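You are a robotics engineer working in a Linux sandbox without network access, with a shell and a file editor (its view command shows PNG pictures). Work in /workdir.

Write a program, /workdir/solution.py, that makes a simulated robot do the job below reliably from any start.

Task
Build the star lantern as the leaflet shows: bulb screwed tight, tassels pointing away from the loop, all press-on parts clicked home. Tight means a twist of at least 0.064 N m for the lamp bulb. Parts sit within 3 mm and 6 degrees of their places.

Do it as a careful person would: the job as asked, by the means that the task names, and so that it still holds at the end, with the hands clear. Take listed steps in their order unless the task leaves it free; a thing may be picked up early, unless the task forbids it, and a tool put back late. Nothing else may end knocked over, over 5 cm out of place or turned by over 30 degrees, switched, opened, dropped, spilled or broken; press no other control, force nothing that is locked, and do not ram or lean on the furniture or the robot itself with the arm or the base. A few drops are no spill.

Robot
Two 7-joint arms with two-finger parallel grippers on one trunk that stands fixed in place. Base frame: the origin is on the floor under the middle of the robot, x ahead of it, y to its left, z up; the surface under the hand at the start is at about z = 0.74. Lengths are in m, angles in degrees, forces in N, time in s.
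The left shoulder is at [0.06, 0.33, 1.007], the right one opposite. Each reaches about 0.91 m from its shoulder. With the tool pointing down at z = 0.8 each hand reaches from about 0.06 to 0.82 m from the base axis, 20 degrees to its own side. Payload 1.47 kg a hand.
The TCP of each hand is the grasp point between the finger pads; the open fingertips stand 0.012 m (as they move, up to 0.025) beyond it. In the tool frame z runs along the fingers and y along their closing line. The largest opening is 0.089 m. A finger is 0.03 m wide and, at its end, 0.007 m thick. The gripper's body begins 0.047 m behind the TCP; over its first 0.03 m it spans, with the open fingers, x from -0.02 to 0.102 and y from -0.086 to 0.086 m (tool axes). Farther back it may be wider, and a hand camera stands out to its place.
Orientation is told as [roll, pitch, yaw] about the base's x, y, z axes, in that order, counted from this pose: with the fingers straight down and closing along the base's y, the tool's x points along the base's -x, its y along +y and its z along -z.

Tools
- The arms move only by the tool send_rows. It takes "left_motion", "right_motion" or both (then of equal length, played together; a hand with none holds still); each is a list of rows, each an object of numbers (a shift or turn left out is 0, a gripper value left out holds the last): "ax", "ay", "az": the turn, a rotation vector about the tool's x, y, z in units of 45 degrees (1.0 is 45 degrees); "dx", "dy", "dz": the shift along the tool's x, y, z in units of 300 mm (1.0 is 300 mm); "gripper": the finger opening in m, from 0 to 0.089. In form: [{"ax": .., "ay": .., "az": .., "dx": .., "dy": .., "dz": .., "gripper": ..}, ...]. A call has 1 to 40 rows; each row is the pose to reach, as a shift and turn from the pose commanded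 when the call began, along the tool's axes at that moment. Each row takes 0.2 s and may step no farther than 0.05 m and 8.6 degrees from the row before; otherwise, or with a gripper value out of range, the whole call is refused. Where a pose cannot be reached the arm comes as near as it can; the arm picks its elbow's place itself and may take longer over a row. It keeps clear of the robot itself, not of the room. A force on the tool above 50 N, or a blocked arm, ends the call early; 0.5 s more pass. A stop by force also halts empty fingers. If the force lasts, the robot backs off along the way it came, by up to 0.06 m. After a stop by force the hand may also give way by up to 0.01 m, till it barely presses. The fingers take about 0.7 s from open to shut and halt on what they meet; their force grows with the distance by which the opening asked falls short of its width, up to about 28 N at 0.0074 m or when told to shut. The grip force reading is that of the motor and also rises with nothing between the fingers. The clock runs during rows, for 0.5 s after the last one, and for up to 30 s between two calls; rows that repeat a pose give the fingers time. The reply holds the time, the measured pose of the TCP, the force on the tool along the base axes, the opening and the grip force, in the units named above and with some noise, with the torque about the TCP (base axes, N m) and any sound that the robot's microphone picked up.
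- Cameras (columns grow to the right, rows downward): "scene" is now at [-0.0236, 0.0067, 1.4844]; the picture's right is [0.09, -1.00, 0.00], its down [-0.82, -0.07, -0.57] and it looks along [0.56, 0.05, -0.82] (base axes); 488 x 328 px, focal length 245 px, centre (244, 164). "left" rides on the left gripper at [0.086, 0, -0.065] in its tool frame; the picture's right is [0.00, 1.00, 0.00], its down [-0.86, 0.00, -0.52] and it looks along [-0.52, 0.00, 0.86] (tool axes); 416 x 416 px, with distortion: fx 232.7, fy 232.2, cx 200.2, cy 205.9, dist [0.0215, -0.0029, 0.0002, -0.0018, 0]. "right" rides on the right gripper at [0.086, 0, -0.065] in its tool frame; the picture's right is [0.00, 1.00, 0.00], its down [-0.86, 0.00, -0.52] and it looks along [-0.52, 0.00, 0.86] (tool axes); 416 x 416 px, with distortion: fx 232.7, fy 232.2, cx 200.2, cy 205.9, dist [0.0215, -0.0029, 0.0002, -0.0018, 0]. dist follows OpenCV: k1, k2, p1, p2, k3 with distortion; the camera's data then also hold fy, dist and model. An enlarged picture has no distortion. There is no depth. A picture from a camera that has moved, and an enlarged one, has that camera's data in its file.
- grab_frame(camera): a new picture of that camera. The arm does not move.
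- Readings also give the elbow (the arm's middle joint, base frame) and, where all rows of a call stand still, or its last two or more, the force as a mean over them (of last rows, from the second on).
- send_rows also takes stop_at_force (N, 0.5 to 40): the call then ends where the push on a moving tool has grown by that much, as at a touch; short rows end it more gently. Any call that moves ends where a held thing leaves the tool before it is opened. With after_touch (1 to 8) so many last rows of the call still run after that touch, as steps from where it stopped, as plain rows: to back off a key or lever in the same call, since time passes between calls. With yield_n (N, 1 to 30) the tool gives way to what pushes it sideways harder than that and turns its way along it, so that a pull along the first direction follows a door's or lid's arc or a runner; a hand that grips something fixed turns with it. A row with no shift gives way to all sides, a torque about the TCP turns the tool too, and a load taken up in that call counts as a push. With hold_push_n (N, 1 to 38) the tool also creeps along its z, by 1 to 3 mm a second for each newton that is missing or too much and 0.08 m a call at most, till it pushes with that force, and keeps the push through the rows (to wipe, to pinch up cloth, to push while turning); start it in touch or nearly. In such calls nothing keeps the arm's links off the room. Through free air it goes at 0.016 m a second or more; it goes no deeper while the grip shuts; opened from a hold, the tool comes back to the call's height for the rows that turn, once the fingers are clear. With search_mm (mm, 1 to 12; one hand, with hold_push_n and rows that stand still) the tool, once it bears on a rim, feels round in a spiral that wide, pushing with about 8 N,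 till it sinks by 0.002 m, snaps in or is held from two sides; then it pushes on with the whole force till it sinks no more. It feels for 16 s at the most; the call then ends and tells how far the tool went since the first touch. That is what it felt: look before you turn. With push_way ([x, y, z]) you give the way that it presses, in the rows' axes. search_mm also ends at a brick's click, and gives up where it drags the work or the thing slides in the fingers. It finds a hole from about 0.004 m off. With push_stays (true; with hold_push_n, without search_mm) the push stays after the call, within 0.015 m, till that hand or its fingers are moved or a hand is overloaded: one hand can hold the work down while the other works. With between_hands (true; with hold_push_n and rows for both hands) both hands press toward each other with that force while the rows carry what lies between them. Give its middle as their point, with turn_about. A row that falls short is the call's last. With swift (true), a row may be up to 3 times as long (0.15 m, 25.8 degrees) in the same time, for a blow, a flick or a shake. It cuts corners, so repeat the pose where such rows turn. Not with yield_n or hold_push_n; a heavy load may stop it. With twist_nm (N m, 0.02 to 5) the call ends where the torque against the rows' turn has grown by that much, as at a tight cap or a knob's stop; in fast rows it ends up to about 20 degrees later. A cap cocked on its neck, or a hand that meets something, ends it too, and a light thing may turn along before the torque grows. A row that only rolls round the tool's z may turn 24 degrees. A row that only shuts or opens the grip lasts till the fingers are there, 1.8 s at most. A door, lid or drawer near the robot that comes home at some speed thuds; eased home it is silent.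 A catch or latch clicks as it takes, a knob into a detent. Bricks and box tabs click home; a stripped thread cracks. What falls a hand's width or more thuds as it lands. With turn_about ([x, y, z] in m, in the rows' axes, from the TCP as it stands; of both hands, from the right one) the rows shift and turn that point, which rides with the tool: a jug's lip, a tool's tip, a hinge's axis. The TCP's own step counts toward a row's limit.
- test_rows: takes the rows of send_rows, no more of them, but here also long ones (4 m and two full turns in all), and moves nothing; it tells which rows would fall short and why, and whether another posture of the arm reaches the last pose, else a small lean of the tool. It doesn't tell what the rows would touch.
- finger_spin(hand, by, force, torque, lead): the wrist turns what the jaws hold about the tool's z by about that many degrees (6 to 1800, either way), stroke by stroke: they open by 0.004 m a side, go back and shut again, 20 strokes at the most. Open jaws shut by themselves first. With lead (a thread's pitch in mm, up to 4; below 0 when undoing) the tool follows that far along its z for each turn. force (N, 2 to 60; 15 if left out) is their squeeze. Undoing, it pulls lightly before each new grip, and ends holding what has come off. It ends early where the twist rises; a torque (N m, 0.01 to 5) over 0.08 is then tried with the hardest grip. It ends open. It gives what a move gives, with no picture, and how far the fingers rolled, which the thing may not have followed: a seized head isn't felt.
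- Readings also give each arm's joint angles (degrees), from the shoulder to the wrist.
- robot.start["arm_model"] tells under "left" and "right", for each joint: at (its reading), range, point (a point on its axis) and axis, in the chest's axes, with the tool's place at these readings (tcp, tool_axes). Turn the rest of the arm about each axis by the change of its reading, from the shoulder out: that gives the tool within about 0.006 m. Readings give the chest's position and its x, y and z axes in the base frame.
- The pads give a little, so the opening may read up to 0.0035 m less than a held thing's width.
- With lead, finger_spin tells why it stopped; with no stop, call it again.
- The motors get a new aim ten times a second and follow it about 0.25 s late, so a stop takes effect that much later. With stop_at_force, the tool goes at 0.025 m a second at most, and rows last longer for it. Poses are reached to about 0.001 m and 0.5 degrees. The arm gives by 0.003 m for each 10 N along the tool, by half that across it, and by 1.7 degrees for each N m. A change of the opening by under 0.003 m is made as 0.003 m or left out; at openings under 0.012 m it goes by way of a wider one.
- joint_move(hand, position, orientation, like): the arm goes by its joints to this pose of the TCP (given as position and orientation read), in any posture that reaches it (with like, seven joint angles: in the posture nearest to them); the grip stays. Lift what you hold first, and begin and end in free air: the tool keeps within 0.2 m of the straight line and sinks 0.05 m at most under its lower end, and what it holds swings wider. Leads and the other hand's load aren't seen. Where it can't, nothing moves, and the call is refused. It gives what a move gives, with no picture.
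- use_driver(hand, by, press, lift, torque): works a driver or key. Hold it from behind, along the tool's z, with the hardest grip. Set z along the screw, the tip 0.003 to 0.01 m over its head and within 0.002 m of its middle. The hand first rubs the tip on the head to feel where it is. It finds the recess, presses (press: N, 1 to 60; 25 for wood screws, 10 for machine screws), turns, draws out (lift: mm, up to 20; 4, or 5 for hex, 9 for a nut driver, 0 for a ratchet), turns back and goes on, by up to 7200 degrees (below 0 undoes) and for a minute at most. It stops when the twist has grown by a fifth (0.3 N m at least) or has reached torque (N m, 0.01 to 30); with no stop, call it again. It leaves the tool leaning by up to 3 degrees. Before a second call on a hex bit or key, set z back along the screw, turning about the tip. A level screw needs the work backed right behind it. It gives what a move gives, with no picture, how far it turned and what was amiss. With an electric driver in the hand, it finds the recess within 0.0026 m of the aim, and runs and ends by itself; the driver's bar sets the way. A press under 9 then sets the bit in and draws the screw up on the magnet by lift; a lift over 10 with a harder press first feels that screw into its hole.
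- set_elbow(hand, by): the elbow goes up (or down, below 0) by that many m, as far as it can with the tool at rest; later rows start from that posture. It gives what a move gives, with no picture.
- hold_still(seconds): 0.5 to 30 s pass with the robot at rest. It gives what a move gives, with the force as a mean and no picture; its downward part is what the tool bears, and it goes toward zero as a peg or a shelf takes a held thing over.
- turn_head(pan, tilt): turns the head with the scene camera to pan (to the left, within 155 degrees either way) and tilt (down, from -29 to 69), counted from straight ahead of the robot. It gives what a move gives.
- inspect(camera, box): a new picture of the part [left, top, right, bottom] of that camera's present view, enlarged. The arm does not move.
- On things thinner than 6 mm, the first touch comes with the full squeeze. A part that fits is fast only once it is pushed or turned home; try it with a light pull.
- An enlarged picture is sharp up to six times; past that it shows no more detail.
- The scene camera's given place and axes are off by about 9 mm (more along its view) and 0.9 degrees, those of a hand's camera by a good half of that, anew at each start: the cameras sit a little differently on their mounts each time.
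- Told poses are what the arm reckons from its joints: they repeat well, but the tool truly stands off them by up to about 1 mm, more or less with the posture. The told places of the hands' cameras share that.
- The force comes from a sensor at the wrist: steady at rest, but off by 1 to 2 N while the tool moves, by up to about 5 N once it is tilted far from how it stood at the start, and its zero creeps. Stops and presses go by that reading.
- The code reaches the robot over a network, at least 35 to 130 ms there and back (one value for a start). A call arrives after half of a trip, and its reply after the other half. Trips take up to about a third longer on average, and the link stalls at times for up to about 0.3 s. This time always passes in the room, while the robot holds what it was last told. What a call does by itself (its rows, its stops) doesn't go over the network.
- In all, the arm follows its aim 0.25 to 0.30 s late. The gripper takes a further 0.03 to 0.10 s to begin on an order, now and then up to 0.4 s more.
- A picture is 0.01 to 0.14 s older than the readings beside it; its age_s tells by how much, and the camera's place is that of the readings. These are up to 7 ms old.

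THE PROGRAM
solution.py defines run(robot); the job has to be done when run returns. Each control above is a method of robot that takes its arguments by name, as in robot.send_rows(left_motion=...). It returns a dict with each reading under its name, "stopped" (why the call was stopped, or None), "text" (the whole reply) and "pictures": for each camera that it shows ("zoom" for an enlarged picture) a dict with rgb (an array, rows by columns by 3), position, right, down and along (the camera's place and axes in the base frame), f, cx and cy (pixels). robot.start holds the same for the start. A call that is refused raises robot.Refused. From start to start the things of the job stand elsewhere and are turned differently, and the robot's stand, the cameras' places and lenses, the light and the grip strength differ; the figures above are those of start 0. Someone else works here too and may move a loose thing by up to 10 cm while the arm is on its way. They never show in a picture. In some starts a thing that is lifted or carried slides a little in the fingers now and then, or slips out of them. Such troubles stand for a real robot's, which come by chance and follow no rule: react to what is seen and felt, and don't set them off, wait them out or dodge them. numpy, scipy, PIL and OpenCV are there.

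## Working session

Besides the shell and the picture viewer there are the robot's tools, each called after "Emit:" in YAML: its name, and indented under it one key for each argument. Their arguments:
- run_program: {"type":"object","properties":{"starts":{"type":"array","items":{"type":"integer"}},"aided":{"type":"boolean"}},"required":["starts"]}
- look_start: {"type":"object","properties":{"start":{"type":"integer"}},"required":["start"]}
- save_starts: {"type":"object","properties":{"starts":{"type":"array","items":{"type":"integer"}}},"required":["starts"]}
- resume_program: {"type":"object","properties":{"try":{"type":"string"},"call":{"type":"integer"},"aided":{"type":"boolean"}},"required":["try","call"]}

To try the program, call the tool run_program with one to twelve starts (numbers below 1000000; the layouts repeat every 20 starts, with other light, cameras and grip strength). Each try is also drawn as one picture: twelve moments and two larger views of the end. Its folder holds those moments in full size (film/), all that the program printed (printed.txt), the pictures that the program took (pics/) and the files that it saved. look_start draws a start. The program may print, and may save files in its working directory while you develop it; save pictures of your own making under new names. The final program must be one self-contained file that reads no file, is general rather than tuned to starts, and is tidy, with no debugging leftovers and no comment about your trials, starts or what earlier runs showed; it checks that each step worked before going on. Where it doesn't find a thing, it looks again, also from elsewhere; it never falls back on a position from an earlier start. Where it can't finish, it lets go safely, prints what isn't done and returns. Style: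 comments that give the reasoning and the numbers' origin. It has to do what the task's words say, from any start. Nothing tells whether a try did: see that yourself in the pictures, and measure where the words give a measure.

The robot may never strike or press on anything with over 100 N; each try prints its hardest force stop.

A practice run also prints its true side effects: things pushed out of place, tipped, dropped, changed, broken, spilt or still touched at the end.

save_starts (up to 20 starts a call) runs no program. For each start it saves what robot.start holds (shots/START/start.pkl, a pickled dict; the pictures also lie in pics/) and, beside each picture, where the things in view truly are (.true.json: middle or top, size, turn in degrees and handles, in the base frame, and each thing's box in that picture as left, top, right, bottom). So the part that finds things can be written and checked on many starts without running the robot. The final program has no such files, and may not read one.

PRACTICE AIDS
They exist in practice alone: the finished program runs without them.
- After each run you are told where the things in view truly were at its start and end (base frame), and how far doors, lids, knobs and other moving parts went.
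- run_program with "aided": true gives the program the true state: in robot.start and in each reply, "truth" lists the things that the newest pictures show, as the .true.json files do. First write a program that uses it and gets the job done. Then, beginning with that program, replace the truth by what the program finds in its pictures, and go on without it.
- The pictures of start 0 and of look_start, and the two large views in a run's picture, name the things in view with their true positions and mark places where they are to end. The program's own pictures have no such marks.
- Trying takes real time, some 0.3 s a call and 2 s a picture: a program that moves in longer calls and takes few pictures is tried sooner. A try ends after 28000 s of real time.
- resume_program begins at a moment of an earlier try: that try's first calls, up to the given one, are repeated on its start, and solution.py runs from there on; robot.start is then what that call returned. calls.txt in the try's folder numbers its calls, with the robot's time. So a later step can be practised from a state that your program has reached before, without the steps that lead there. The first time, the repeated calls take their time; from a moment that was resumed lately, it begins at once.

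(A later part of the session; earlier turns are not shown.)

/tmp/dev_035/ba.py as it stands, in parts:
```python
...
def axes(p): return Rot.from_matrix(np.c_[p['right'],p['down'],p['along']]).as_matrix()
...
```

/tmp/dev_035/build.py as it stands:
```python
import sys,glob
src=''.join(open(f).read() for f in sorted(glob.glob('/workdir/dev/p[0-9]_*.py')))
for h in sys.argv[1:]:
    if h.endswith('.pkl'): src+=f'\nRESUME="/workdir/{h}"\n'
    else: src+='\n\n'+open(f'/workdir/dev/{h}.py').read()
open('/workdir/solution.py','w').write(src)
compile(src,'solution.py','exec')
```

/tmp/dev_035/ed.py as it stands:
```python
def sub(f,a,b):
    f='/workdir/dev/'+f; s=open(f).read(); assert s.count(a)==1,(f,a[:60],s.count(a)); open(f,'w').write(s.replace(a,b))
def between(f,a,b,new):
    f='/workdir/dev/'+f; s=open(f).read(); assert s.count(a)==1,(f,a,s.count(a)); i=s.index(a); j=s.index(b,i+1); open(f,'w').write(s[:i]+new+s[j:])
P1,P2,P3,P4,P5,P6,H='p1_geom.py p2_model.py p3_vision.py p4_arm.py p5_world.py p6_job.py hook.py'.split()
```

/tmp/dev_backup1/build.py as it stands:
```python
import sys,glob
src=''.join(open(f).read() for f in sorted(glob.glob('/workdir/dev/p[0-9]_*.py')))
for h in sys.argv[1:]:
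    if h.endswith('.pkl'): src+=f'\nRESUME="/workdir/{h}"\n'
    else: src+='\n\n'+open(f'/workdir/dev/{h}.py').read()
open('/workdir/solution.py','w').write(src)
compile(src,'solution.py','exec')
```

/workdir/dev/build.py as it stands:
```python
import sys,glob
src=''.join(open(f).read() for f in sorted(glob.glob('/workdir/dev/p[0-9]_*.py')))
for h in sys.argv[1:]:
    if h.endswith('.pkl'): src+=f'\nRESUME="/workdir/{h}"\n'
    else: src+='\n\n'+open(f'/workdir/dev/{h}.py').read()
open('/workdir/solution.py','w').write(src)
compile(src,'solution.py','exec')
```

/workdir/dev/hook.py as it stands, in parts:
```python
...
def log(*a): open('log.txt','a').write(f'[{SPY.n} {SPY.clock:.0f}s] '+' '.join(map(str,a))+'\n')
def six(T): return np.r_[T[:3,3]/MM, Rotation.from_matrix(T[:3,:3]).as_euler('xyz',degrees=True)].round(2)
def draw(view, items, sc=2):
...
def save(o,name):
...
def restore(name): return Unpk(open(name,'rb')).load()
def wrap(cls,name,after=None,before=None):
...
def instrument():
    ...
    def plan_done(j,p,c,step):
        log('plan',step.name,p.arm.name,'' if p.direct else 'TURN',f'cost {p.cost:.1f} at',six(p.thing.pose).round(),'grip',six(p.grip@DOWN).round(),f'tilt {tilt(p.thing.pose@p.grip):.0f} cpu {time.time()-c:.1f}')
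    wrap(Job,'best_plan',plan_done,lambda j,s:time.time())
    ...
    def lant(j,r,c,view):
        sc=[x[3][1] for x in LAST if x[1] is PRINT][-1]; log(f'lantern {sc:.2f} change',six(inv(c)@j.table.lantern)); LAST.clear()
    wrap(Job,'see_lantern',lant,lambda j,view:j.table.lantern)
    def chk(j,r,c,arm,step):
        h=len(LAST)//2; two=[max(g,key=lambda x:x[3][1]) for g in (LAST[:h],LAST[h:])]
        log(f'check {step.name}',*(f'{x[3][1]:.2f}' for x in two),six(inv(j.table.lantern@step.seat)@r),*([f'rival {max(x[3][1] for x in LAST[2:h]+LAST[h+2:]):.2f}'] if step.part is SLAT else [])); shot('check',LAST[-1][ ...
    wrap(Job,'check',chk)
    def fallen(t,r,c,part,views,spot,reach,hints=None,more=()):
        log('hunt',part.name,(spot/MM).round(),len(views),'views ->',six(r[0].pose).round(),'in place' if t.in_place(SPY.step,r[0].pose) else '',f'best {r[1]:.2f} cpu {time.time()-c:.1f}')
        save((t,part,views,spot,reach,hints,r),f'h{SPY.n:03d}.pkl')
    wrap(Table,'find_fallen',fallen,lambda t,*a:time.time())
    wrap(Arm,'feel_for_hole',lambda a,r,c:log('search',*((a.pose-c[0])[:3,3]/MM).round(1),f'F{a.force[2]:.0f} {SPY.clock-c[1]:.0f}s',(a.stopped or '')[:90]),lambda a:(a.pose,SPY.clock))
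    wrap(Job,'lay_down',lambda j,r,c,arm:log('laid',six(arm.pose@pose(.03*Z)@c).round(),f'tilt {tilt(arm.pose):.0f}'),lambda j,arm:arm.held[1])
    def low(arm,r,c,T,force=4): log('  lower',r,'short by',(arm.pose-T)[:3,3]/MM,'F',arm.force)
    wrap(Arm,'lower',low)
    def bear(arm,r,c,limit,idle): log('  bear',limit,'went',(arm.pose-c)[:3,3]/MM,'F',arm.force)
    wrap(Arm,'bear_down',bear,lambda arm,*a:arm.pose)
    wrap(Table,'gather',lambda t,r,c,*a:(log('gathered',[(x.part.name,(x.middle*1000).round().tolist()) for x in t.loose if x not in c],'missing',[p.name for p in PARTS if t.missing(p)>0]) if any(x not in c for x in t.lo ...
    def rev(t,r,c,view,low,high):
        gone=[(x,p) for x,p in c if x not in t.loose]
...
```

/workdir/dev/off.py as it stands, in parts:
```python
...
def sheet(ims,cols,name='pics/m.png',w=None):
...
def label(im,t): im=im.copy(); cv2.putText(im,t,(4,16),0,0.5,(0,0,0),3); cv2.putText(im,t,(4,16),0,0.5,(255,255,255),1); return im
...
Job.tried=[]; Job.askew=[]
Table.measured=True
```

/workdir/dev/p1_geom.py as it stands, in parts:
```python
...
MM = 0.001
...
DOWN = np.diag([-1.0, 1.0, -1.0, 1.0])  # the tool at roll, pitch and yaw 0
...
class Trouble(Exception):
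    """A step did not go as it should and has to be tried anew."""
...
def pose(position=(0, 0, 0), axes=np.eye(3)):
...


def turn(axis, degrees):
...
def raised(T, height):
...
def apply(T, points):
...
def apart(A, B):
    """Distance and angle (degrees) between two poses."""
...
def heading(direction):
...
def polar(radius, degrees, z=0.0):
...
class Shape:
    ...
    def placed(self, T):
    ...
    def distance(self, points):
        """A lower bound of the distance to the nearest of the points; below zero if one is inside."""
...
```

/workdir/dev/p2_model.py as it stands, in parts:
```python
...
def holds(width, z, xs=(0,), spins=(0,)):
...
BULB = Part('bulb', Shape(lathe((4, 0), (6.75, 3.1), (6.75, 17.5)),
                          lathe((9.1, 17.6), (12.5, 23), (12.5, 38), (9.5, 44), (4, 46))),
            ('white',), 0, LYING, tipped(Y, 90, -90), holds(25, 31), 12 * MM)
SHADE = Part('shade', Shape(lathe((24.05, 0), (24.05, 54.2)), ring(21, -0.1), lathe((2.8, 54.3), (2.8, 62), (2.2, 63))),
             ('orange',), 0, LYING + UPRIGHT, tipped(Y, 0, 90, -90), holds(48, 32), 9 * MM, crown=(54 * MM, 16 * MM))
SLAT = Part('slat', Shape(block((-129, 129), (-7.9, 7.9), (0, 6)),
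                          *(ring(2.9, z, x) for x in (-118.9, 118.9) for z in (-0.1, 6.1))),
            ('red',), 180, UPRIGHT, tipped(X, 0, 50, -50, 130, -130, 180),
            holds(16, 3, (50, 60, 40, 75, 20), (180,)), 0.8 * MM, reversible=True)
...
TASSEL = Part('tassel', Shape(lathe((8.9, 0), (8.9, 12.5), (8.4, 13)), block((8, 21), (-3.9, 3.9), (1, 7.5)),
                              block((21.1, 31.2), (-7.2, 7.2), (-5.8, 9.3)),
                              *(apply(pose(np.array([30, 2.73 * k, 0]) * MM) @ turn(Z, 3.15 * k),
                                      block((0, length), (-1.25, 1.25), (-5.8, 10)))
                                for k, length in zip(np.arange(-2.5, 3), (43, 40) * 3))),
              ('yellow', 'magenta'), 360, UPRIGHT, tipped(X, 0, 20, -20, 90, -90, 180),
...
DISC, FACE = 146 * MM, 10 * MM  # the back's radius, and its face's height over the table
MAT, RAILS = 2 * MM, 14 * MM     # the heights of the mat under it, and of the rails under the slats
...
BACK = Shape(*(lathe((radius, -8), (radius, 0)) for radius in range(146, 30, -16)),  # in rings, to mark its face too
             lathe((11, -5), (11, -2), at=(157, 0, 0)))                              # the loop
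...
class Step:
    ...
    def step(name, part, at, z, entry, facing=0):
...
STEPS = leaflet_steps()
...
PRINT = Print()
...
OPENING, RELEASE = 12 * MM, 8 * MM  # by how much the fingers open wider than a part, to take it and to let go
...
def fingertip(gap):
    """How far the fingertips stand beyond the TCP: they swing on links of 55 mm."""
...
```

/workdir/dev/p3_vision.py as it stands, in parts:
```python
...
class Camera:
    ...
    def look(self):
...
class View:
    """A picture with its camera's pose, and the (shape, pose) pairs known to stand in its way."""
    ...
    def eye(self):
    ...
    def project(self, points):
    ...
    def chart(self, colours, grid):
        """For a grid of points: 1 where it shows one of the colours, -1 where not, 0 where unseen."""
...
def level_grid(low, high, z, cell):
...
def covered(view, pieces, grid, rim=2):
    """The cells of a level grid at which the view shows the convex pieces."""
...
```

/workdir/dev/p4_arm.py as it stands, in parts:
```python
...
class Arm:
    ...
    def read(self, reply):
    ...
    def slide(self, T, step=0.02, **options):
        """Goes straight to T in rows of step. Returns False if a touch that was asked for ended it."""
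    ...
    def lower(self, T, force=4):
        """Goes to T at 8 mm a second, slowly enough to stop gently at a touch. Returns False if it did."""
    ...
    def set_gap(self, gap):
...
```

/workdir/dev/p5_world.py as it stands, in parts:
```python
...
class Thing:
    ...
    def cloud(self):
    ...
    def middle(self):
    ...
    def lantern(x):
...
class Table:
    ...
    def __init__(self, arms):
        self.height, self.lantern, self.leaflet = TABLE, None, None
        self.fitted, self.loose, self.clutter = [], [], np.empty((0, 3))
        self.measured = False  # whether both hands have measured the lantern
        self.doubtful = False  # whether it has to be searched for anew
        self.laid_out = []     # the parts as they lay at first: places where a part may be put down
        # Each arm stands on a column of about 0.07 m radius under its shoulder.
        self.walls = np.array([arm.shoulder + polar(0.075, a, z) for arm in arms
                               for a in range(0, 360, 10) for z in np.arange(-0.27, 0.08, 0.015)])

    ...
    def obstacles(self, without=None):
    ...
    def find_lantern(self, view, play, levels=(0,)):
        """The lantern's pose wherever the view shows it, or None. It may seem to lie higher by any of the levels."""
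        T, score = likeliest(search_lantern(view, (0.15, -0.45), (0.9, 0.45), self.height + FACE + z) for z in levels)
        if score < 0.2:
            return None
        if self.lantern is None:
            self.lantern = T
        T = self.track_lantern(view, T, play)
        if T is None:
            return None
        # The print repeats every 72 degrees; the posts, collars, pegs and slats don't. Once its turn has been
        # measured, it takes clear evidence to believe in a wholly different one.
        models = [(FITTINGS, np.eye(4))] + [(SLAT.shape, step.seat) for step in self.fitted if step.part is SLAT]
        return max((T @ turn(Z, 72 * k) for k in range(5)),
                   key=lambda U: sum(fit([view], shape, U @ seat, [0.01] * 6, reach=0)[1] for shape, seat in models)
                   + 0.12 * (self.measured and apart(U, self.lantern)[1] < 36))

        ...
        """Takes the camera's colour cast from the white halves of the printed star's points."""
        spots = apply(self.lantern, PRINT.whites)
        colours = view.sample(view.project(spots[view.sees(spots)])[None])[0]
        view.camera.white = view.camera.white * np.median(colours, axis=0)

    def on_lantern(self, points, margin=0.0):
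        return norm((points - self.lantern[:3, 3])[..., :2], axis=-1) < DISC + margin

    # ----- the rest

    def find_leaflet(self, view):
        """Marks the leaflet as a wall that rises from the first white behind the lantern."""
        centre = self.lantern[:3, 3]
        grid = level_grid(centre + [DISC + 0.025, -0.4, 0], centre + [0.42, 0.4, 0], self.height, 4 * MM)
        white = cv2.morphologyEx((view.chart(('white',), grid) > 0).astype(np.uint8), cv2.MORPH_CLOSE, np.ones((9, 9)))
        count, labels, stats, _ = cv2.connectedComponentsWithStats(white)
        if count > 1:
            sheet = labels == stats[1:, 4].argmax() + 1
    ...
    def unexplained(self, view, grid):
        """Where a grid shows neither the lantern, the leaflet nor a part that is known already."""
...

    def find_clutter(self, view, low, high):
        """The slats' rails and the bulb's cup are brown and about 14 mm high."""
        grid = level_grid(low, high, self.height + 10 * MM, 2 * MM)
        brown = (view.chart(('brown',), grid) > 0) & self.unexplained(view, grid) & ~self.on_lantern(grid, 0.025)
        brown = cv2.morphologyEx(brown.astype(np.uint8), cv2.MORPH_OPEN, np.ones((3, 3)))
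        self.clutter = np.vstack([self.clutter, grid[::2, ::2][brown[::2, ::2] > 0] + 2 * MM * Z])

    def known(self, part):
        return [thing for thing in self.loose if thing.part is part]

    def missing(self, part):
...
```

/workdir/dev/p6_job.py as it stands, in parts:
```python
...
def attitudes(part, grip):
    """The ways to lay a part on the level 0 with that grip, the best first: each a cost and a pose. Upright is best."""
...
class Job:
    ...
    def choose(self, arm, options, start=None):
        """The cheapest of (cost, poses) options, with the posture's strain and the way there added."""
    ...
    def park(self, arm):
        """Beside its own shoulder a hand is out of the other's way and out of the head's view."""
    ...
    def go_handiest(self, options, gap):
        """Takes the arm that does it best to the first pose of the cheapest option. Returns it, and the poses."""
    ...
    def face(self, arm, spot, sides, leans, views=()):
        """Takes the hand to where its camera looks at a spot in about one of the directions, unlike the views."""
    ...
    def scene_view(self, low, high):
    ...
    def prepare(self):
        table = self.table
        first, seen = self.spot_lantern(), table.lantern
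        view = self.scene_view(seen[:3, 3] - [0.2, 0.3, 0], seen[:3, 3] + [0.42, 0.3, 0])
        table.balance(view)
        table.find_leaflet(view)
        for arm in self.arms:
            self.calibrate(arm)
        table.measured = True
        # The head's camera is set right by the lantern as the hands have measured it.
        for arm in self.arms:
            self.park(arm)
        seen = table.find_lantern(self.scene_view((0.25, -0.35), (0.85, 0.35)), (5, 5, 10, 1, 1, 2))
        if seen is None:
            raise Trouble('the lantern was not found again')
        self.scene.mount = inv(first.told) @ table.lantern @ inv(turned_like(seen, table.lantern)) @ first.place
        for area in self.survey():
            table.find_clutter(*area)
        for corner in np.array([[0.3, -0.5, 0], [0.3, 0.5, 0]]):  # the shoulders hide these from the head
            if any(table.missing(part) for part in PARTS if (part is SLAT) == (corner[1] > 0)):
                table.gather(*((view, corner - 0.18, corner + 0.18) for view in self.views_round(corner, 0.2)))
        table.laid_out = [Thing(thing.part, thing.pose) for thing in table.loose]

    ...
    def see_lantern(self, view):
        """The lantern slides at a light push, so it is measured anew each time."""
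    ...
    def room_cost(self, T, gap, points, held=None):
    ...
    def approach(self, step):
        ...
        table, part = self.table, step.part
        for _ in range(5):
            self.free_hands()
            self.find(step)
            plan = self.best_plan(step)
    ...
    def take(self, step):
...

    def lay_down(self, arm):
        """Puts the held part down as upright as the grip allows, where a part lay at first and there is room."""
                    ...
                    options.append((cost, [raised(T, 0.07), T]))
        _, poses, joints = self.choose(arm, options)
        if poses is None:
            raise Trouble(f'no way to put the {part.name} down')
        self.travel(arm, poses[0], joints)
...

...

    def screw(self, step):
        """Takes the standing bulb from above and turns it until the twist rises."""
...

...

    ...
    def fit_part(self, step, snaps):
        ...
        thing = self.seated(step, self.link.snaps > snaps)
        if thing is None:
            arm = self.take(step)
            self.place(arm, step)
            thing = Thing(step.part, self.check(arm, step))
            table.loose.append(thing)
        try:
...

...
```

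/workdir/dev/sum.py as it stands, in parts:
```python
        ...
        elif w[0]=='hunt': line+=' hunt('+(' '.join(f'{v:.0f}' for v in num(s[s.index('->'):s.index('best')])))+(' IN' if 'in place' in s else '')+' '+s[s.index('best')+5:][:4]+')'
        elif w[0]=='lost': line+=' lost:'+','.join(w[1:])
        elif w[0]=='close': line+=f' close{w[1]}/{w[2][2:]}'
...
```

View /workdir/pics/m.png

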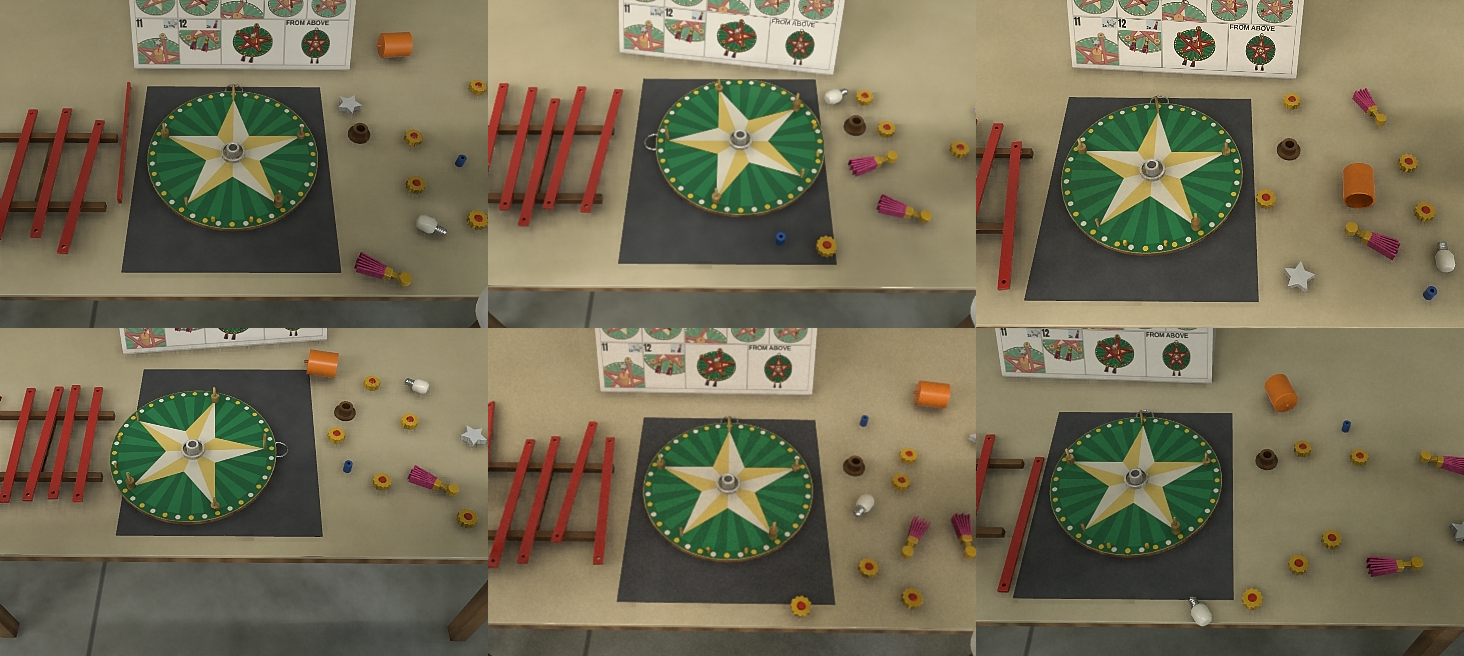

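```bash
cd /workdir && cat > /tmp/e.py <<'E'
exec(open('/workdir/dev/ed.py').read())
sub(P5,'''        self.measured = False  # whether both hands have measured the lantern
        self.doubtful = False  # whether it has to be searched for anew
''','''        self.first = None      # the lantern's pose as the hands first measured it
        self.doubtful = False  # whether it has to be searched for anew
''')
sub(P5,"+ 0.12 * (self.measured and apart(U, self.lantern)[1] < 36))","+ 0.12 * (self.first is not None and apart(U, self.lantern)[1] < 36))")
sub(P6,"        table.measured = True\n","        table.first = table.lantern\n")
sub(P5,'''    # ----- the rest
''','''    def roomier(self):
        """None if the tassels' tails, which hang low beyond the rim, meet nothing fixed. Else a way to move
        the lantern so that they don't, which leaves it as near as may be to where it stood at first."""
        def room(lantern, shapes, points):  # as seen from above
            flat = apply(inv(lantern), points[points[:, 2] < self.height + 0.04]) * [1, 1, 0] - 3 * MM * Z
            return min(shape.distance(apply(inv(T), flat)) for shape, T in shapes)

        def moved(x, y, angle):
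            return pose([x * MM, y * MM, 0]) @ self.lantern @ turn(Z, angle)

        fixed = np.vstack([self.walls, self.clutter])
        fixed = fixed[self.on_lantern(fixed, 0.15)]
        tails = [(TASSEL.shape, step.seat) for step in STEPS if step.part is TASSEL]
        if room(self.lantern, tails, fixed) > 4 * MM:
            return None
        around = np.vstack([fixed] + [thing.cloud for thing in self.loose if not self.on_lantern(thing.middle)])
        body = [(BACK, np.eye(4))] + [(TASSEL.shape, step.seat) for step in self.fitted if step.part is TASSEL]
        needed = min(room(self.lantern, body, around), 5 * MM) - MM
        moves = np.mgrid[-50:51:10, -50:51:10, -45:46:3].reshape(3, -1).T
        for move in sorted(moves, key=lambda move: np.dot(apart(moved(*move), self.first), (1 / MM, 1))):
            if room(moved(*move), tails, fixed) > 10 * MM and all(
                    room(moved(*move * share), body, around) > needed for share in np.linspace(0.2, 1, 5)):
                return moved(*move) @ inv(self.lantern)
        return None

    # ----- the rest
''')
between(P5,'''    def find_clutter(''','''    def known(''','''    def find_clutter(self, view, low, high):
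        """Maps a rectangle anew. The slats' rails and the bulb's cup are brown, as is the lantern's edge."""
        grid = level_grid(low, high, self.height + 10 * MM, 2 * MM)
        brown = (view.chart(('brown',), grid) > 0) & self.unexplained(view, grid)
        brown &= ~covered(view, BACK.placed(self.lantern), grid, 3)
        brown = cv2.morphologyEx(brown.astype(np.uint8), cv2.MORPH_OPEN, np.ones((3, 3)))
        outside = ((self.clutter[:, :2] < low[:2]) | (self.clutter[:, :2] > high[:2])).any(1)
        self.clutter = np.vstack([self.clutter[outside], grid[::2, ::2][brown[::2, ::2] > 0] + 2 * MM * Z])

''')
between(P6,'''    def lay_down(''','''        _, poses, joints = self.choose(arm, options)
        if poses is None:
            raise Trouble(f'no way to put''','''    def spots(self, part):
        """Where a part may be put down, each with a cost: where one lay at first, or before the lantern."""
        def beyond(arm, point):  # up to 0.6 m from its shoulder an arm can lean its hand every way
            return max(0, norm((point - arm.shoulder)[:2]) - 0.6)

        table, points = self.table, self.table.obstacles()
        seat = (table.lantern @ STEPS[len(table.fitted)].seat)[:3, 3]
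        spots = [(0, np.r_[thing.middle[:2], thing.cloud[:, 2].min()], heading(thing.pose[:, 0]))
                 for thing in table.laid_out if (thing.part is SLAT) == (part is SLAT)]
        if part is not SLAT:  # here one hand can pass it to the other
            ahead = [table.lantern[:3, 3] + polar(0.21, angle, MAT - FACE) for angle in range(120, 241, 15)]
            spots += [(2, spot, 0) for spot in ahead if spot[0] > 0.3]
        for cost, spot, facing in spots:
            cost += 0.05 / (norm(points - spot, axis=1).min() + MM)
            cost += 40 * max(0, 0.38 - spot[0])  # the table's front edge is at x = 0.21, and a round part may roll
            cost += 40 * min(beyond(arm, spot) + beyond(arm, seat) for arm in self.arms)
            cost += 2 * sum(norm(T[:2, 3] - spot[:2]) < 0.05 for T in self.tried) * (part is not SLAT)
            yield cost, pose(spot) @ turn(Z, facing)

    def lay_down(self, arm):
        """Puts the held part down as upright as the grip allows, where there is room."""
        (part, grip), points = arm.held, self.table.obstacles()
        options = [(50, [raised(self.origin, 0.07), self.origin])]
        yaws = range(0, 360, 180 if part is SLAT else 45)  # a slat has to lie across its rails
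        for (cost, spot), (more, attitude), yaw in itertools.product(self.spots(part), attitudes(part, inv(grip)), yaws):
            T = spot @ turn(Z, yaw) @ attitude @ inv(grip)
            cost += more + self.room_cost(raised(T, 4 * MM), arm.gap + RELEASE, points, arm.held)
            options.append((cost, [raised(T, 0.07), T]))
''')
between(P6,'''    def screw(self''','''        for _ in range(5):
            # The task asks''','''    def straddle(self, width, height, move=np.eye(4)):
        """Lowers open fingers round what stands in the lantern's middle. Returns the arm, which can make the move.

        Shut to the width, the fingertips are at that height over the lantern's face.
        """
        def grip(axes):
            return pose(apply(self.table.lantern, (height + fingertip(width)) * Z), axes[:3, :3])

        poses = [grip(turn(Z, yaw) @ DOWN) for yaw in range(0, 360, 30)]
        arm, _ = self.go_handiest([(0, [raised(T, 0.055), T, move @ T]) for T in poses], width + 16 * MM)
        self.see_lantern(arm.look())
        T = grip(arm.aim)
        arm.slide(raised(T, 0.035))
        if not arm.lower(T):
            raise Trouble('the fingers met something in the middle of the lantern')
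        return arm

    def make_room(self):
        """Turns or slides the lantern by its shade if a tassel would come to lie on the rails or the cup."""
        table, width = self.table, SHADE.holds[0].width
        for arm in self.arms:
            self.park(arm)
        low, high = table.lantern[:3, 3] - 0.26, table.lantern[:3, 3] + 0.26
        table.find_clutter(self.scene_view(low, high), low, high)
        for _ in range(3):
            move = table.roomier()
            if move is None:
                return
            arm = self.straddle(width, 37 * MM, move)  # 7 mm over the top slat
            arm.set_gap(0)
            before = arm.pose
            arm.lower(move @ arm.aim, 12)
            table.lantern = arm.pose @ inv(before) @ table.lantern
            arm.set_gap(width + 16 * MM)
            arm.slide(raised(arm.aim, 0.06))
            self.see_lantern(arm.look())

    def screw(self, step):
        """Takes the standing bulb from above, by the globe's straight part, and turns it until the twist rises."""
        width = BULB.holds[0].width
        arm = self.straddle(width, 30 * MM)
''')
sub(P6,'''        if thing is None:
            arm = self.take(step)
''','''        if thing is None:
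            if step.part is TASSEL:
                self.make_room()
            arm = self.take(step)
''')
sub(H,'''    wrap(Arm,'feel_for_hole\'''','''    def roomier(t,r,c):
        log('room',None if r is None else six(inv(t.lantern)@r@t.lantern).round(),f'cpu {time.time()-c:.1f}'); save((t,SPY.pic),f'r{SPY.n:03d}.pkl')
    wrap(Table,'roomier',roomier,lambda t:time.time())
    wrap(Arm,'feel_for_hole\'''')
sub(H,"sc=[x[3][1] for x in LAST if x[1] is PRINT][-1]","sc=max([x[3][1] for x in LAST if x[1] is PRINT][-8:])")
E
python /tmp/e.py; sed -i 's/^Table.measured=True/Table.first=None/' dev/off.py
sed -i "s/        elif w\[0\]=='lost'/        elif w[0]=='room': line+=' ROOM '+' '.join(w[1:])\n        elif w[0]=='lost'/" dev/sum.py
python dev/build.py hook && awk 'length>120' dev/p[0-9]*.py
```

```text
        for (cost, spot), (more, attitude), yaw in itertools.product(self.spots(part), attitudes(part, inv(grip)), yaws):
```

Emit:
run_program:
  starts: [16,18,3]
  aided: true

```text
start 16: the program ran to its end; ended at 886 s after 478 calls; force stops 0; side effects: none; picture: runs/048_start16/film.png
truly, at the start (base frame, m): lantern back middle [0.529, -0.009, 0.766], turned 0.0 degrees; star slat middle [0.511, 0.214, 0.757], turned -4.0 degrees; star slat middle [0.517, 0.277, 0.757], turned -3.0 degrees; star slat middle [0.487, 0.315, 0.757], turned 0.0 degrees; star slat middle [0.515, 0.357, 0.757], turned 2.0 degrees; star slat middle [0.524, 0.409, 0.757], turned 4.0 degrees; spacer bead middle [0.34, -0.081, 0.751], turned -107.0 degrees; rosette middle [0.631, -0.249, 0.748], turned 123.0 degrees; rosette middle [0.557, -0.277, 0.748], turned -70.0 degrees; rosette middle [0.514, -0.396, 0.748], turned 171.0 degrees; rosette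 middle [0.328, -0.15, 0.75], turned -58.0 degrees; rosette middle [0.315, -0.473, 0.748], turned -64.0 degrees; lamp bulb middle [0.633, -0.198, 0.752], turned -58.0 degrees; lamp shade middle [0.485, -0.459, 0.764], turned -8.0 degrees; centre star middle [0.6, -0.469, 0.747], turned -159.0 degrees; tassel middle [0.486, -0.245, 0.749], turned -164.0 degrees
truly, at the end (base frame, m): lantern back middle [0.532, -0.008, 0.766], turned -10.0 degrees; star slat middle [0.496, 0.0, 0.753], turned 62.0 degrees; star slat middle [0.547, -0.053, 0.759], turned -154.0 degrees; star slat middle [0.536, 0.02, 0.765], turned -10.0 degrees; star slat middle [0.503, -0.045, 0.771], turned -46.0 degrees; star slat middle [0.569, -0.013, 0.777], turned 98.0 degrees; spacer bead middle [0.552, 0.104, 0.765], turned 155.0 degrees; rosette middle [0.44, -0.106, 0.77], turned 170.0 degrees; rosette middle [0.419, 0.04, 0.783], turned 170.0 degrees; rosette middle [0.551, 0.105, 0.789], turned -130.0 degrees; rosette middle [0.585, -0.131, 0.789], turned 21.0 degrees; lamp bulb middle [0.53, -0.018, 0.774], turned -75.0 degrees; lamp shade middle [0.53, -0.018, 0.782], turned -84.0 degrees; centre star middle [0.531, -0.02, 0.812], turned -154.0 degrees; tassel middle [0.532, -0.184, 0.753], turned -9.0 degrees; tassel middle [0.472, -0.174, 0.753], turned -10.0 degrees
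The lantern is built.

start 18: the program ran to its end; ended at 1081 s after 562 calls; force stops 0; side effects: none; picture: runs/048_start18/film.png
truly, at the start (base frame, m): lantern back middle [0.57, 0.09, 0.766], turned -178.0 degrees; star slat middle [0.586, 0.286, 0.757], turned 2.0 degrees; star slat middle [0.591, 0.329, 0.757], turned 2.0 degrees; star slat middle [0.587, 0.365, 0.757], turned 0.0 degrees; star slat middle [0.583, 0.41, 0.757], turned 4.0 degrees; star slat middle [0.577, 0.497, 0.743], turned -5.0 degrees; spacer bead middle [0.536, -0.167, 0.749], turned -170.0 degrees; rosette middle [0.738, -0.232, 0.748], turned 136.0 degrees; rosette middle [0.505, -0.22, 0.748], turned 26.0 degrees; rosette middle [0.434, -0.347, 0.748], turned -66.0 degrees; rosette middle [0.64, -0.289, 0.748], turned 116.0 degrees; rosette middle [0.606, -0.153, 0.748], turned -104.0 degrees; lamp bulb middle [0.73, -0.316, 0.752], turned 59.0 degrees; lamp shade middle [0.775, -0.134, 0.765], turned -99.0 degrees; centre star middle [0.604, -0.396, 0.747], turned 75.0 degrees; tassel middle [0.503, -0.307, 0.749], turned 148.0 degrees
truly, at the end (base frame, m): lantern back middle [0.571, 0.092, 0.766], turned 180.0 degrees; star slat middle [0.607, 0.091, 0.753], turned -108.0 degrees; star slat middle [0.548, 0.134, 0.759], turned 36.0 degrees; star slat middle [0.571, 0.065, 0.765], turned 0.0 degrees; star slat middle [0.594, 0.135, 0.771], turned -36.0 degrees; star slat middle [0.534, 0.092, 0.777], turned -72.0 degrees; spacer bead middle [0.57, -0.021, 0.765], turned 174.0 degrees; rosette middle [0.452, 0.065, 0.777], turned -180.0 degrees; rosette middle [0.645, 0.204, 0.77], turned 150.0 degrees; rosette middle [0.498, 0.205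, 0.789], turned -120.0 degrees; rosette middle [0.689, 0.064, 0.783], turned 90.0 degrees; rosette middle [0.57, -0.022, 0.789], turned -90.0 degrees; lamp bulb middle [0.571, 0.103, 0.774], turned 158.0 degrees; lamp shade middle [0.571, 0.103, 0.782], turned 166.0 degrees; centre star middle [0.571, 0.101, 0.812], turned 178.0 degrees; tassel middle [0.602, 0.266, 0.753], turned 179.0 degrees
shade: the shade has to be laid down anew first
tassel 1: the tassel has to be laid down anew first
tassel 2: the tassel has to be laid down anew first
The lantern is built.

start 3: the program ran to its end; ended at 1005 s after 535 calls; force stops 0; side effects: none; picture: runs/048_start3/film.png
truly, at the start (base frame, m): lantern back middle [0.479, -0.043, 0.766], turned -167.0 degrees; star slat middle [0.429, 0.177, 0.757], turned 0.0 degrees; star slat middle [0.436, 0.218, 0.757], turned 0.0 degrees; star slat middle [0.437, 0.265, 0.757], turned 0.0 degrees; star slat middle [0.391, 0.301, 0.757], turned 0.0 degrees; star slat middle [0.396, 0.375, 0.755], turned -15.0 degrees; spacer bead middle [0.286, -0.282, 0.749], turned 66.0 degrees; rosette middle [0.29, -0.446, 0.748], turned -170.0 degrees; rosette middle [0.454, -0.314, 0.748], turned -126.0 degrees; rosette middle [0.563, -0.518, 0.748], turned 90.0 degrees; rosette middle [0.506, -0.481, 0.748], turned 169.0 degrees; rosette middle [0.257, -0.127, 0.75], turned -99.0 degrees; lamp bulb middle [0.278, -0.346, 0.752], turned 154.0 degrees; lamp shade middle [0.408, -0.449, 0.764], turned -140.0 degrees; centre star middle [0.352, -0.539, 0.747], turned -62.0 degrees; tassel middle [0.646, -0.37, 0.749], turned 28.0 degrees
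truly, at the end (base frame, m): lantern back middle [0.479, -0.041, 0.766], turned -168.0 degrees; star slat middle [0.515, -0.035, 0.753], turned 84.0 degrees; star slat middle [0.447, -0.005, 0.759], turned 48.0 degrees; star slat middle [0.485, -0.068, 0.765], turned 12.0 degrees; star slat middle [0.492, 0.005, 0.771], turned -24.0 degrees; star slat middle [0.443, -0.05, 0.777], turned -60.0 degrees; rosette middle [0.601, -0.043, 0.783], turned -48.0 degrees; rosette middle [0.527, 0.084, 0.77], turned -137.0 degrees; rosette middle [0.383, 0.053, 0.789], turned 132.0 degrees; rosette middle [0.368, -0.093, 0.777], turned -138.0 degrees; rosette middle [0.503, -0.153, 0.789], turned -167.0 degrees; lamp shade middle [0.476, -0.031, 0.782], turned 131.0 degrees; centre star middle [0.477, -0.028, 0.812], turned -24.0 degrees; tassel middle [0.413, 0.123, 0.753], turned -168.0 degrees; tassel middle [0.471, 0.135, 0.753], turned -167.0 degrees
slat 1: no way to the place of the slat 1
slat 5: the slat has to be laid down anew first
The lantern is built.
```

```bash
cd /workdir && python dev/build.py; python dev/sum.py 048_start16 048_start18 048_start3 | cut -c1-260 | grep -v "^[0-9]* \(rosette\|bead\|star\)"; grep -h finger_spin runs/048_start*/calls.log | cut -c1-300; grep -A14 "room" runs/048_start16/log.txt | head -24
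```

```text
## 048_start16
 G15[rosette] G1
45 bulb: R(ln64,t26) h.98 v7.2 ok.75/.87z5.9 LANT0.93/10 ok.93/.92z-0.9
77 shade: R(ln64,t26) h.93 v3.5 b16 ok.90/.88z-0.6 v5.8 *snap b42
115 slat 1: L(ln0,t0) h.88 ok.76/.67
135 slat 2: L(ln0,t2) h.88 ok.56/.65
155 slat 3: L(ln8,t7) h.84 v2.7 ok.65/.75
173 slat 4: L(ln0,t0) h.85 ok.57/.57
211 slat 5: L(ln0,t0) h.79 ok.67/.62
383 tassel 1: ROOM None cpu 0.0 R(ln16,t17) close0.08/2 hunt(496 -346 746 0 0 108 0.78) hunt(496 -346 746 -1 1 108 0.62) R(ln-8,t8) h.82 v2.3 h.79 b16 ok.84/.83z2.0 v3.6 *snap b42
441 tassel 2: ROOM None cpu 0.0 R(ln8,t8) h.82 v1.6 h.80 b16 ok.82/.80z0.0 v3.4 *snap b42
FINAL bulb:[0,1,0] shade:[0,1,1] slat 1:[0,1,0]y0 slat 2:[0,1,0]y0 slat 3:[-1,1,0]y0 slat 4:[1,1,0]y0 bead:[0,0,0] slat 5:[1,0,0]y0 rosette 1:[-1,1,-1]y0 rosette 2:[0,0,-2]y0 rosette 3:[0,0,-1]y1 rosette 4:[-1,0,-1]y0 rosette 5:[0,0,-1]y1 star:[1,-1,2]y0 tasse
end real 954
## 048_start18
 !!out of the right arm's reach visit G16
38 bulb: R(ln64,t26) h.96 v8.1 ok.83/.94z5.9 ok.92/.91z-0.7
71 shade: RTURN(ln0,t22) !!the shade has to be laid down anew first take
84 shade: v4.7 laid[444 -99 767 90 0 135 1] hunt(442 -98 764 51 88 96 0.87) R(ln64,t25) h.92 v8.1 h.93 v3.1 b16 ok.92/.92z0.6 v6.8 *snap b42
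144 slat 1: L(ln0,t0) h.86 ok.63/.73
162 slat 2: L(ln0,t0) h.89 v3.2 ok.71/.66
180 slat 3: L(ln0,t0) h.85 v2.9 ok.67/.70
198 slat 4: L(ln0,t1) h.87 ok.76/.59
235 slat 5: L(ln0,t1) h.83 ok.73/.70
410 tassel 1: ROOM [ 0. 10. -0. 0. 0. -3.] cpu 0.1 ROOM None cpu 0.0 RTURN(ln0,t0) !!the tassel has to be laid down anew first take
436 tassel 1: v3.7 laid[465 -114 748 0 0 90 0] hunt(466 -114 747 -0 -0 91 0.86) ROOM None cpu 0.0 L(ln8,t8) h.82~3mm/2 v8.4 h.80~1mm/3 b16 ok.79/.77z-0.1 v3.2 *snap b42
495 tassel 2: ROOM None cpu 0.0 RTURN(ln-1,t0) !!the tassel has to be laid down anew first take
507 tassel 2: v2.5 laid[441 -104 746 0 0 45 1] hunt(441 -103 748 0 -0 45 0.87) ROOM None cpu 0.0 L(ln8,t8) h.81 v1.8 h.81 b16 ok.81/.78z0.3 v3.6 *snap b42
FINAL bulb:[0,0,0] shade:[0,0,1] slat 1:[-1,0,0]y0 slat 2:[0,0,0]y0 slat 3:[0,1,0]y0 slat 4:[0,1,0]y0 bead:[-1,1,0] slat 5:[0,1,0]y0 rosette 1:[-1,0,-1]y0 rosette 2:[1,0,-2]y0 rosette 3:[0,1,-1]y0 rosette 4:[-1,0,-1]y0 rosette 5:[0,1,-1]y0 star:[0,-2,2]y-2 tas
end real 1102
## 048_start3
 G15[rosette] G1
45 bulb: R(ln64,t26) h.93 v7.4 ok.80/.85z6.2 ok.84/.84z-0.7
74 shade: R(ln64,t30) h.85 v3.5 b16 ok.89/.88z-0.9 v6.3 *snap b42
112 slat 1: L(ln0,t0) h.82~3mm/6 !!no way to the place of the slat 1 go_over
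126 slat 1: v6.6 laid[428 178 756 0 0 0 6] hunt(428 178 753 -0 0 -180 0.69) hunt(428 178 753 -0 0 -180 0.71) L(ln0,t0) h.84 ok.60/.65
163 slat 2: L(ln0,t1) h.85 v2.0 ok.65/.69
181 slat 3: L(ln0,t0) v1.6 h.85 ok.65/.66
200 slat 4: L(ln0,t0) h.86 ok.62/.60
245 slat 5: LTURN(ln-3,t11) close0.35/2 hunt(395 373 753 -42 -3 -14 0.73) hunt(395 373 753 -41 -4 -14 0.71) LTURN(ln-11,t11) !!the slat has to be laid down anew first take
276 slat 5: v4.3 laid[429 176 760 50 0 180 17] hunt(428 175 754 -13 0 -179 0.68) hunt(429 174 753 0 0 -179 0.66) L(ln0,t1) h.81 v2.9 ok.72/.73
447 tassel 1: ROOM None cpu 0.0 R(ln0,t1) h.79 v2.4 h.77 b16 ok.81/.81z0.8 v3.8 *snap b42
486 tassel 2: ROOM None cpu 0.0 R(ln-8,t8) h.81 v8.6 h.80 v2.6 h.79 b16 ok.82/.82z1.8 v4.5 *snap b42
FINAL bulb:[-1,-1,0] shade:[-1,-1,1] slat 1:[0,-1,0]y0 slat 2:[-1,-1,0]y0 slat 3:[0,0,0]y0 slat 4:[0,0,0]y0 bead:[-1,1,0] slat 5:[0,0,0]y0 rosette 1:[0,0,-1]y1 rosette 2:[-1,0,-2]y1 rosette 3:[0,0,-1]y0 rosette 4:[0,0,-1]y0 rosette 5:[-1,0,-1]y0 star:[0,2,2]y0
end real 1031
74 178.8 finger_spin right [528.4 -18.5 802.9] [-0.2, 0.2, 119.8] F[0.2, -0.1, 0.0] T[0.01, 0.04, 0.0] gap 0.0375   ''  360.0
75 214.7 finger_spin right [528.3 -18.8 799.9] [0.4, 0.8, 178.1] F[0.0, 0.1, 0.0] T[-0.02, 0.0, 0.0] gap 0.0375  the twist at the wrist rose to the torque asked for ''  316.0
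68 178.1 finger_spin left [570.1 102.5 802.4] [-0.1, 0.0, 29.8] F[-0.3, 0.3, 0.0] T[-0.04, -0.05, 0.0] gap 0.0376   ''  360.0
69 212.9 finger_spin left [568.8 102.3 799.5] [0.5, 0.3, 97.7] F[0.1, 0.2, -0.1] T[-0.04, 0.02, 0.0] gap 0.0364  the twist at the wrist rose to the torque asked for ''  312.0
71 182.0 finger_spin right [475.6 -30.1 801.8] [0.4, 0.1, 89.7] F[-0.2, -0.1, -0.7] T[0.01, -0.01, 0.01] gap 0.0376   ''  360.0
72 216.9 finger_spin right [474.9 -30.5 798.6] [0.5, -0.1, 158.2] F[-0.2, 0.2, -0.1] T[-0.05, -0.02, 0.02] gap 0.0376  the twist at the wrist rose to the torque asked for ''  318.0
[386 693s] room None cpu 0.0
[386 693s] plan tassel 1 right  cost 2.2 at [ 494. -274.  746.   -1.   -1.  107.] grip [  4.  -0.  30.   0.  16. 180.] tilt 17 cpu 0.2
[392 702s] close 0.08 n=2
[400 719s] hunt tassel [ 484. -240.  750.] 3 views -> [ 496. -346.  746.    0.    0.  108.]  best 0.78 cpu 18.8
[406 749s] hunt tassel [ 486. -312.  749.] 3 views -> [ 496. -346.  746.   -1.    1.  108.]  best 0.62 cpu 52.4
[406 749s] plan tassel 1 right  cost 2.8 at [ 380. -308.  748.   -1.   -0.   68.] grip [  3.  -0.  29.   0.  -8. 180.] tilt 8 cpu 0.3
[414 791s]   lower True short by [-0.34  0.35  0.12] F [0.  0.7 0.2]
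[418 798s] held 0.82/0.82 n=10 change [-2.26 -0.42 -0.67  0.5   0.98 -1.25] gap 0.0176
[419 798s] lantern 0.96 change [ 0.34  0.38 -0.19 -0.03  0.03  0.07]
[421 804s]   lower False short by [0.08 0.38 2.26] F [0.  0.4 0.7]
[422 804s] held 0.79/0.78 n=10 change [ 0.08 -0.15  0.87 -0.12 -0.3   0.04] gap 0.0179
[428 811s]   bear 16 went [ 0.1 -0.3 -0.1] F [0.5 0.9 2.8]
[431 814s] lantern 0.94 change [ 0.24  0.39 -0.05  0.02  0.04  0.09]
[431 814s] check tassel 1 0.84 0.83 [-0.13  0.01  1.98  0.09  1.87 -0.55]
[435 823s]   lower False short by [0.83 0.14 3.61] F [-0.3  0.6  1.2]
--
[443 833s] room None cpu 0.0
[443 833s] plan tassel 2 right  cost 2.1 at [ 496. -345.  747.   -1.    0.  108.] grip [ 3.  0. 29.  0.  8.  0.] tilt 8 cpu 0.1
[451 846s]   lower True short by [-0.31  0.18  0.22] F [0.  0.5 0.7]
[455 853s] held 0.82/0.82 n=10 change [-0.6  -0.68 -1.02  0.06 -1.64 -0.31] gap 0.0176
[456 853s] lantern 0.88 change [ 0.   -0.27  0.21 -0.02  0.03  0.09]
[458 858s]   lower False short by [-0.31 -0.14  1.65] F [0.1 0.2 1.2]
[459 858s] held 0.80/0.80 n=10 change [-0.83  0.38  0.27  1.29  0.21  0.21] gap 0.0179
[463 863s]   bear 16 went [0.3 0.  0. ] F [-0.4  0.   1.8]
```

```bash
cd /workdir && sed -n 64,72p runs/045_start18/calls.txt; cat > solution.py <<'E'
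def run(robot):
    s=robot.start; print(s['stopped'], s['left_position'], s['right_position'])
    hand='left' if s['left_position'][1]<0.3 else 'right'
    for k in range(2):
        r=robot.finger_spin(hand=hand,by=360,force=20,torque=0.075,lead=2.5)
        print(r['clock'],r['stopped'],r.get('fingers rolled'),r[hand+'_position'],r[hand+'_torque'],[l for l in r['text'].split('\n') if l.startswith('heard')])
E
```

```text
64 147.2 s joint_move
65 147.3 s inspect
66 149.2 s send_rows
67 153.7 s send_rows
68 172.9 s finger_spin
69 200.3 s finger_spin
70 212.1 s finger_spin
71 213.4 s send_rows
72 213.6 s inspect
```

Emit:
resume_program:
  try: "045_start18"
  call: 68

```text
start 18: the program ran to its end; ended at 212 s after 2 calls; force stops 0; side effects: none; picture: runs/049_start18/film.png
truly, at the start (base frame, m): lantern back middle [0.57, 0.09, 0.766], turned -178.0 degrees; star slat middle [0.586, 0.286, 0.757], turned 2.0 degrees; star slat middle [0.591, 0.329, 0.757], turned 2.0 degrees; star slat middle [0.587, 0.365, 0.757], turned 0.0 degrees; star slat middle [0.583, 0.41, 0.757], turned 4.0 degrees; star slat middle [0.577, 0.497, 0.743], turned -5.0 degrees; spacer bead middle [0.536, -0.167, 0.749], turned -170.0 degrees; rosette middle [0.738, -0.232, 0.748], turned 136.0 degrees; rosette middle [0.505, -0.22, 0.748], turned 26.0 degrees; rosette middle [0.434, -0.347, 0.748], turned -66.0 degrees; rosette middle [0.64, -0.289, 0.748], turned 116.0 degrees; rosette middle [0.606, -0.153, 0.748], turned -104.0 degrees; lamp bulb middle [0.73, -0.316, 0.752], turned 59.0 degrees; lamp shade middle [0.775, -0.134, 0.765], turned -99.0 degrees; centre star middle [0.604, -0.396, 0.747], turned 75.0 degrees; tassel middle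 [0.503, -0.307, 0.749], turned 148.0 degrees
truly, at the end (base frame, m): lantern back middle [0.565, 0.092, 0.766], turned 169.0 degrees; star slat middle [0.586, 0.286, 0.757], turned 2.0 degrees; star slat middle [0.591, 0.329, 0.757], turned 2.0 degrees; star slat middle [0.587, 0.365, 0.757], turned 0.0 degrees; star slat middle [0.583, 0.41, 0.757], turned 4.0 degrees; star slat middle [0.577, 0.497, 0.743], turned -5.0 degrees; spacer bead middle [0.536, -0.167, 0.749], turned -170.0 degrees; rosette middle [0.738, -0.232, 0.748], turned 136.0 degrees; rosette middle [0.505, -0.22, 0.748], turned 26.0 degrees; rosette middle [0.434, -0.347, 0.748], turned -66.0 degrees; rosette middle [0.64, -0.289, 0.748], turned 116.0 degrees; rosette middle [0.606, -0.153, 0.748], turned -104.0 degrees; lamp bulb middle [0.567, 0.103, 0.774], turned 148.0 degrees; lamp shade middle [0.775, -0.134, 0.765], turned -99.0 degrees; centre star middle [0.604, -0.396, 0.747], turned 75.0 degrees; tassel middle [0.503, -0.307, 0.749], turned 148.0 degrees
None [0.569, 0.1023, 0.8024] [0.1501, -0.6107, 0.9995]
200.3 None 360.0 [0.568, 0.1036, 0.7999] [-0.03, 0.02, 0.0] []
212.1 the twist at the wrist rose to the torque asked for 1.0 [0.568, 0.1033, 0.7998] [-0.04, 0.0, 0.0] []
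```

```bash
cd /workdir && python dev/build.py
```

```text
(no output)
```

```bash
cd /workdir && cat > dev/t20.py <<'E'
exec(open('/workdir/dev/off.py').read())
ims=[]
for f in sys.argv[1:]:
    t,(n,cam,p)=restore(f)
    j=restore(sorted(glob.glob(f.rsplit('/',1)[0]+'/job*.pkl'))[-1])
    v=View(p,j.scene if cam=='scene' else getattr(j,cam).camera)
    im=draw(v,[(TASSEL.shape,t.lantern@s.seat) for s in STEPS if s.part is TASSEL],1)
    for u,w in v.project(t.clutter): cv2.circle(im,(int(u+.5),int(w+.5)),0,(0,0,255),-1)
    ims.append(label(im,f[5:]))
sheet(ims,3)
E
python dev/t20.py $(ls runs/048_start16/r*.pkl) $(ls runs/048_start18/r*.pkl | head -3) $(ls runs/048_start3/r*.pkl | head -1)
```

```text
(no output)
```

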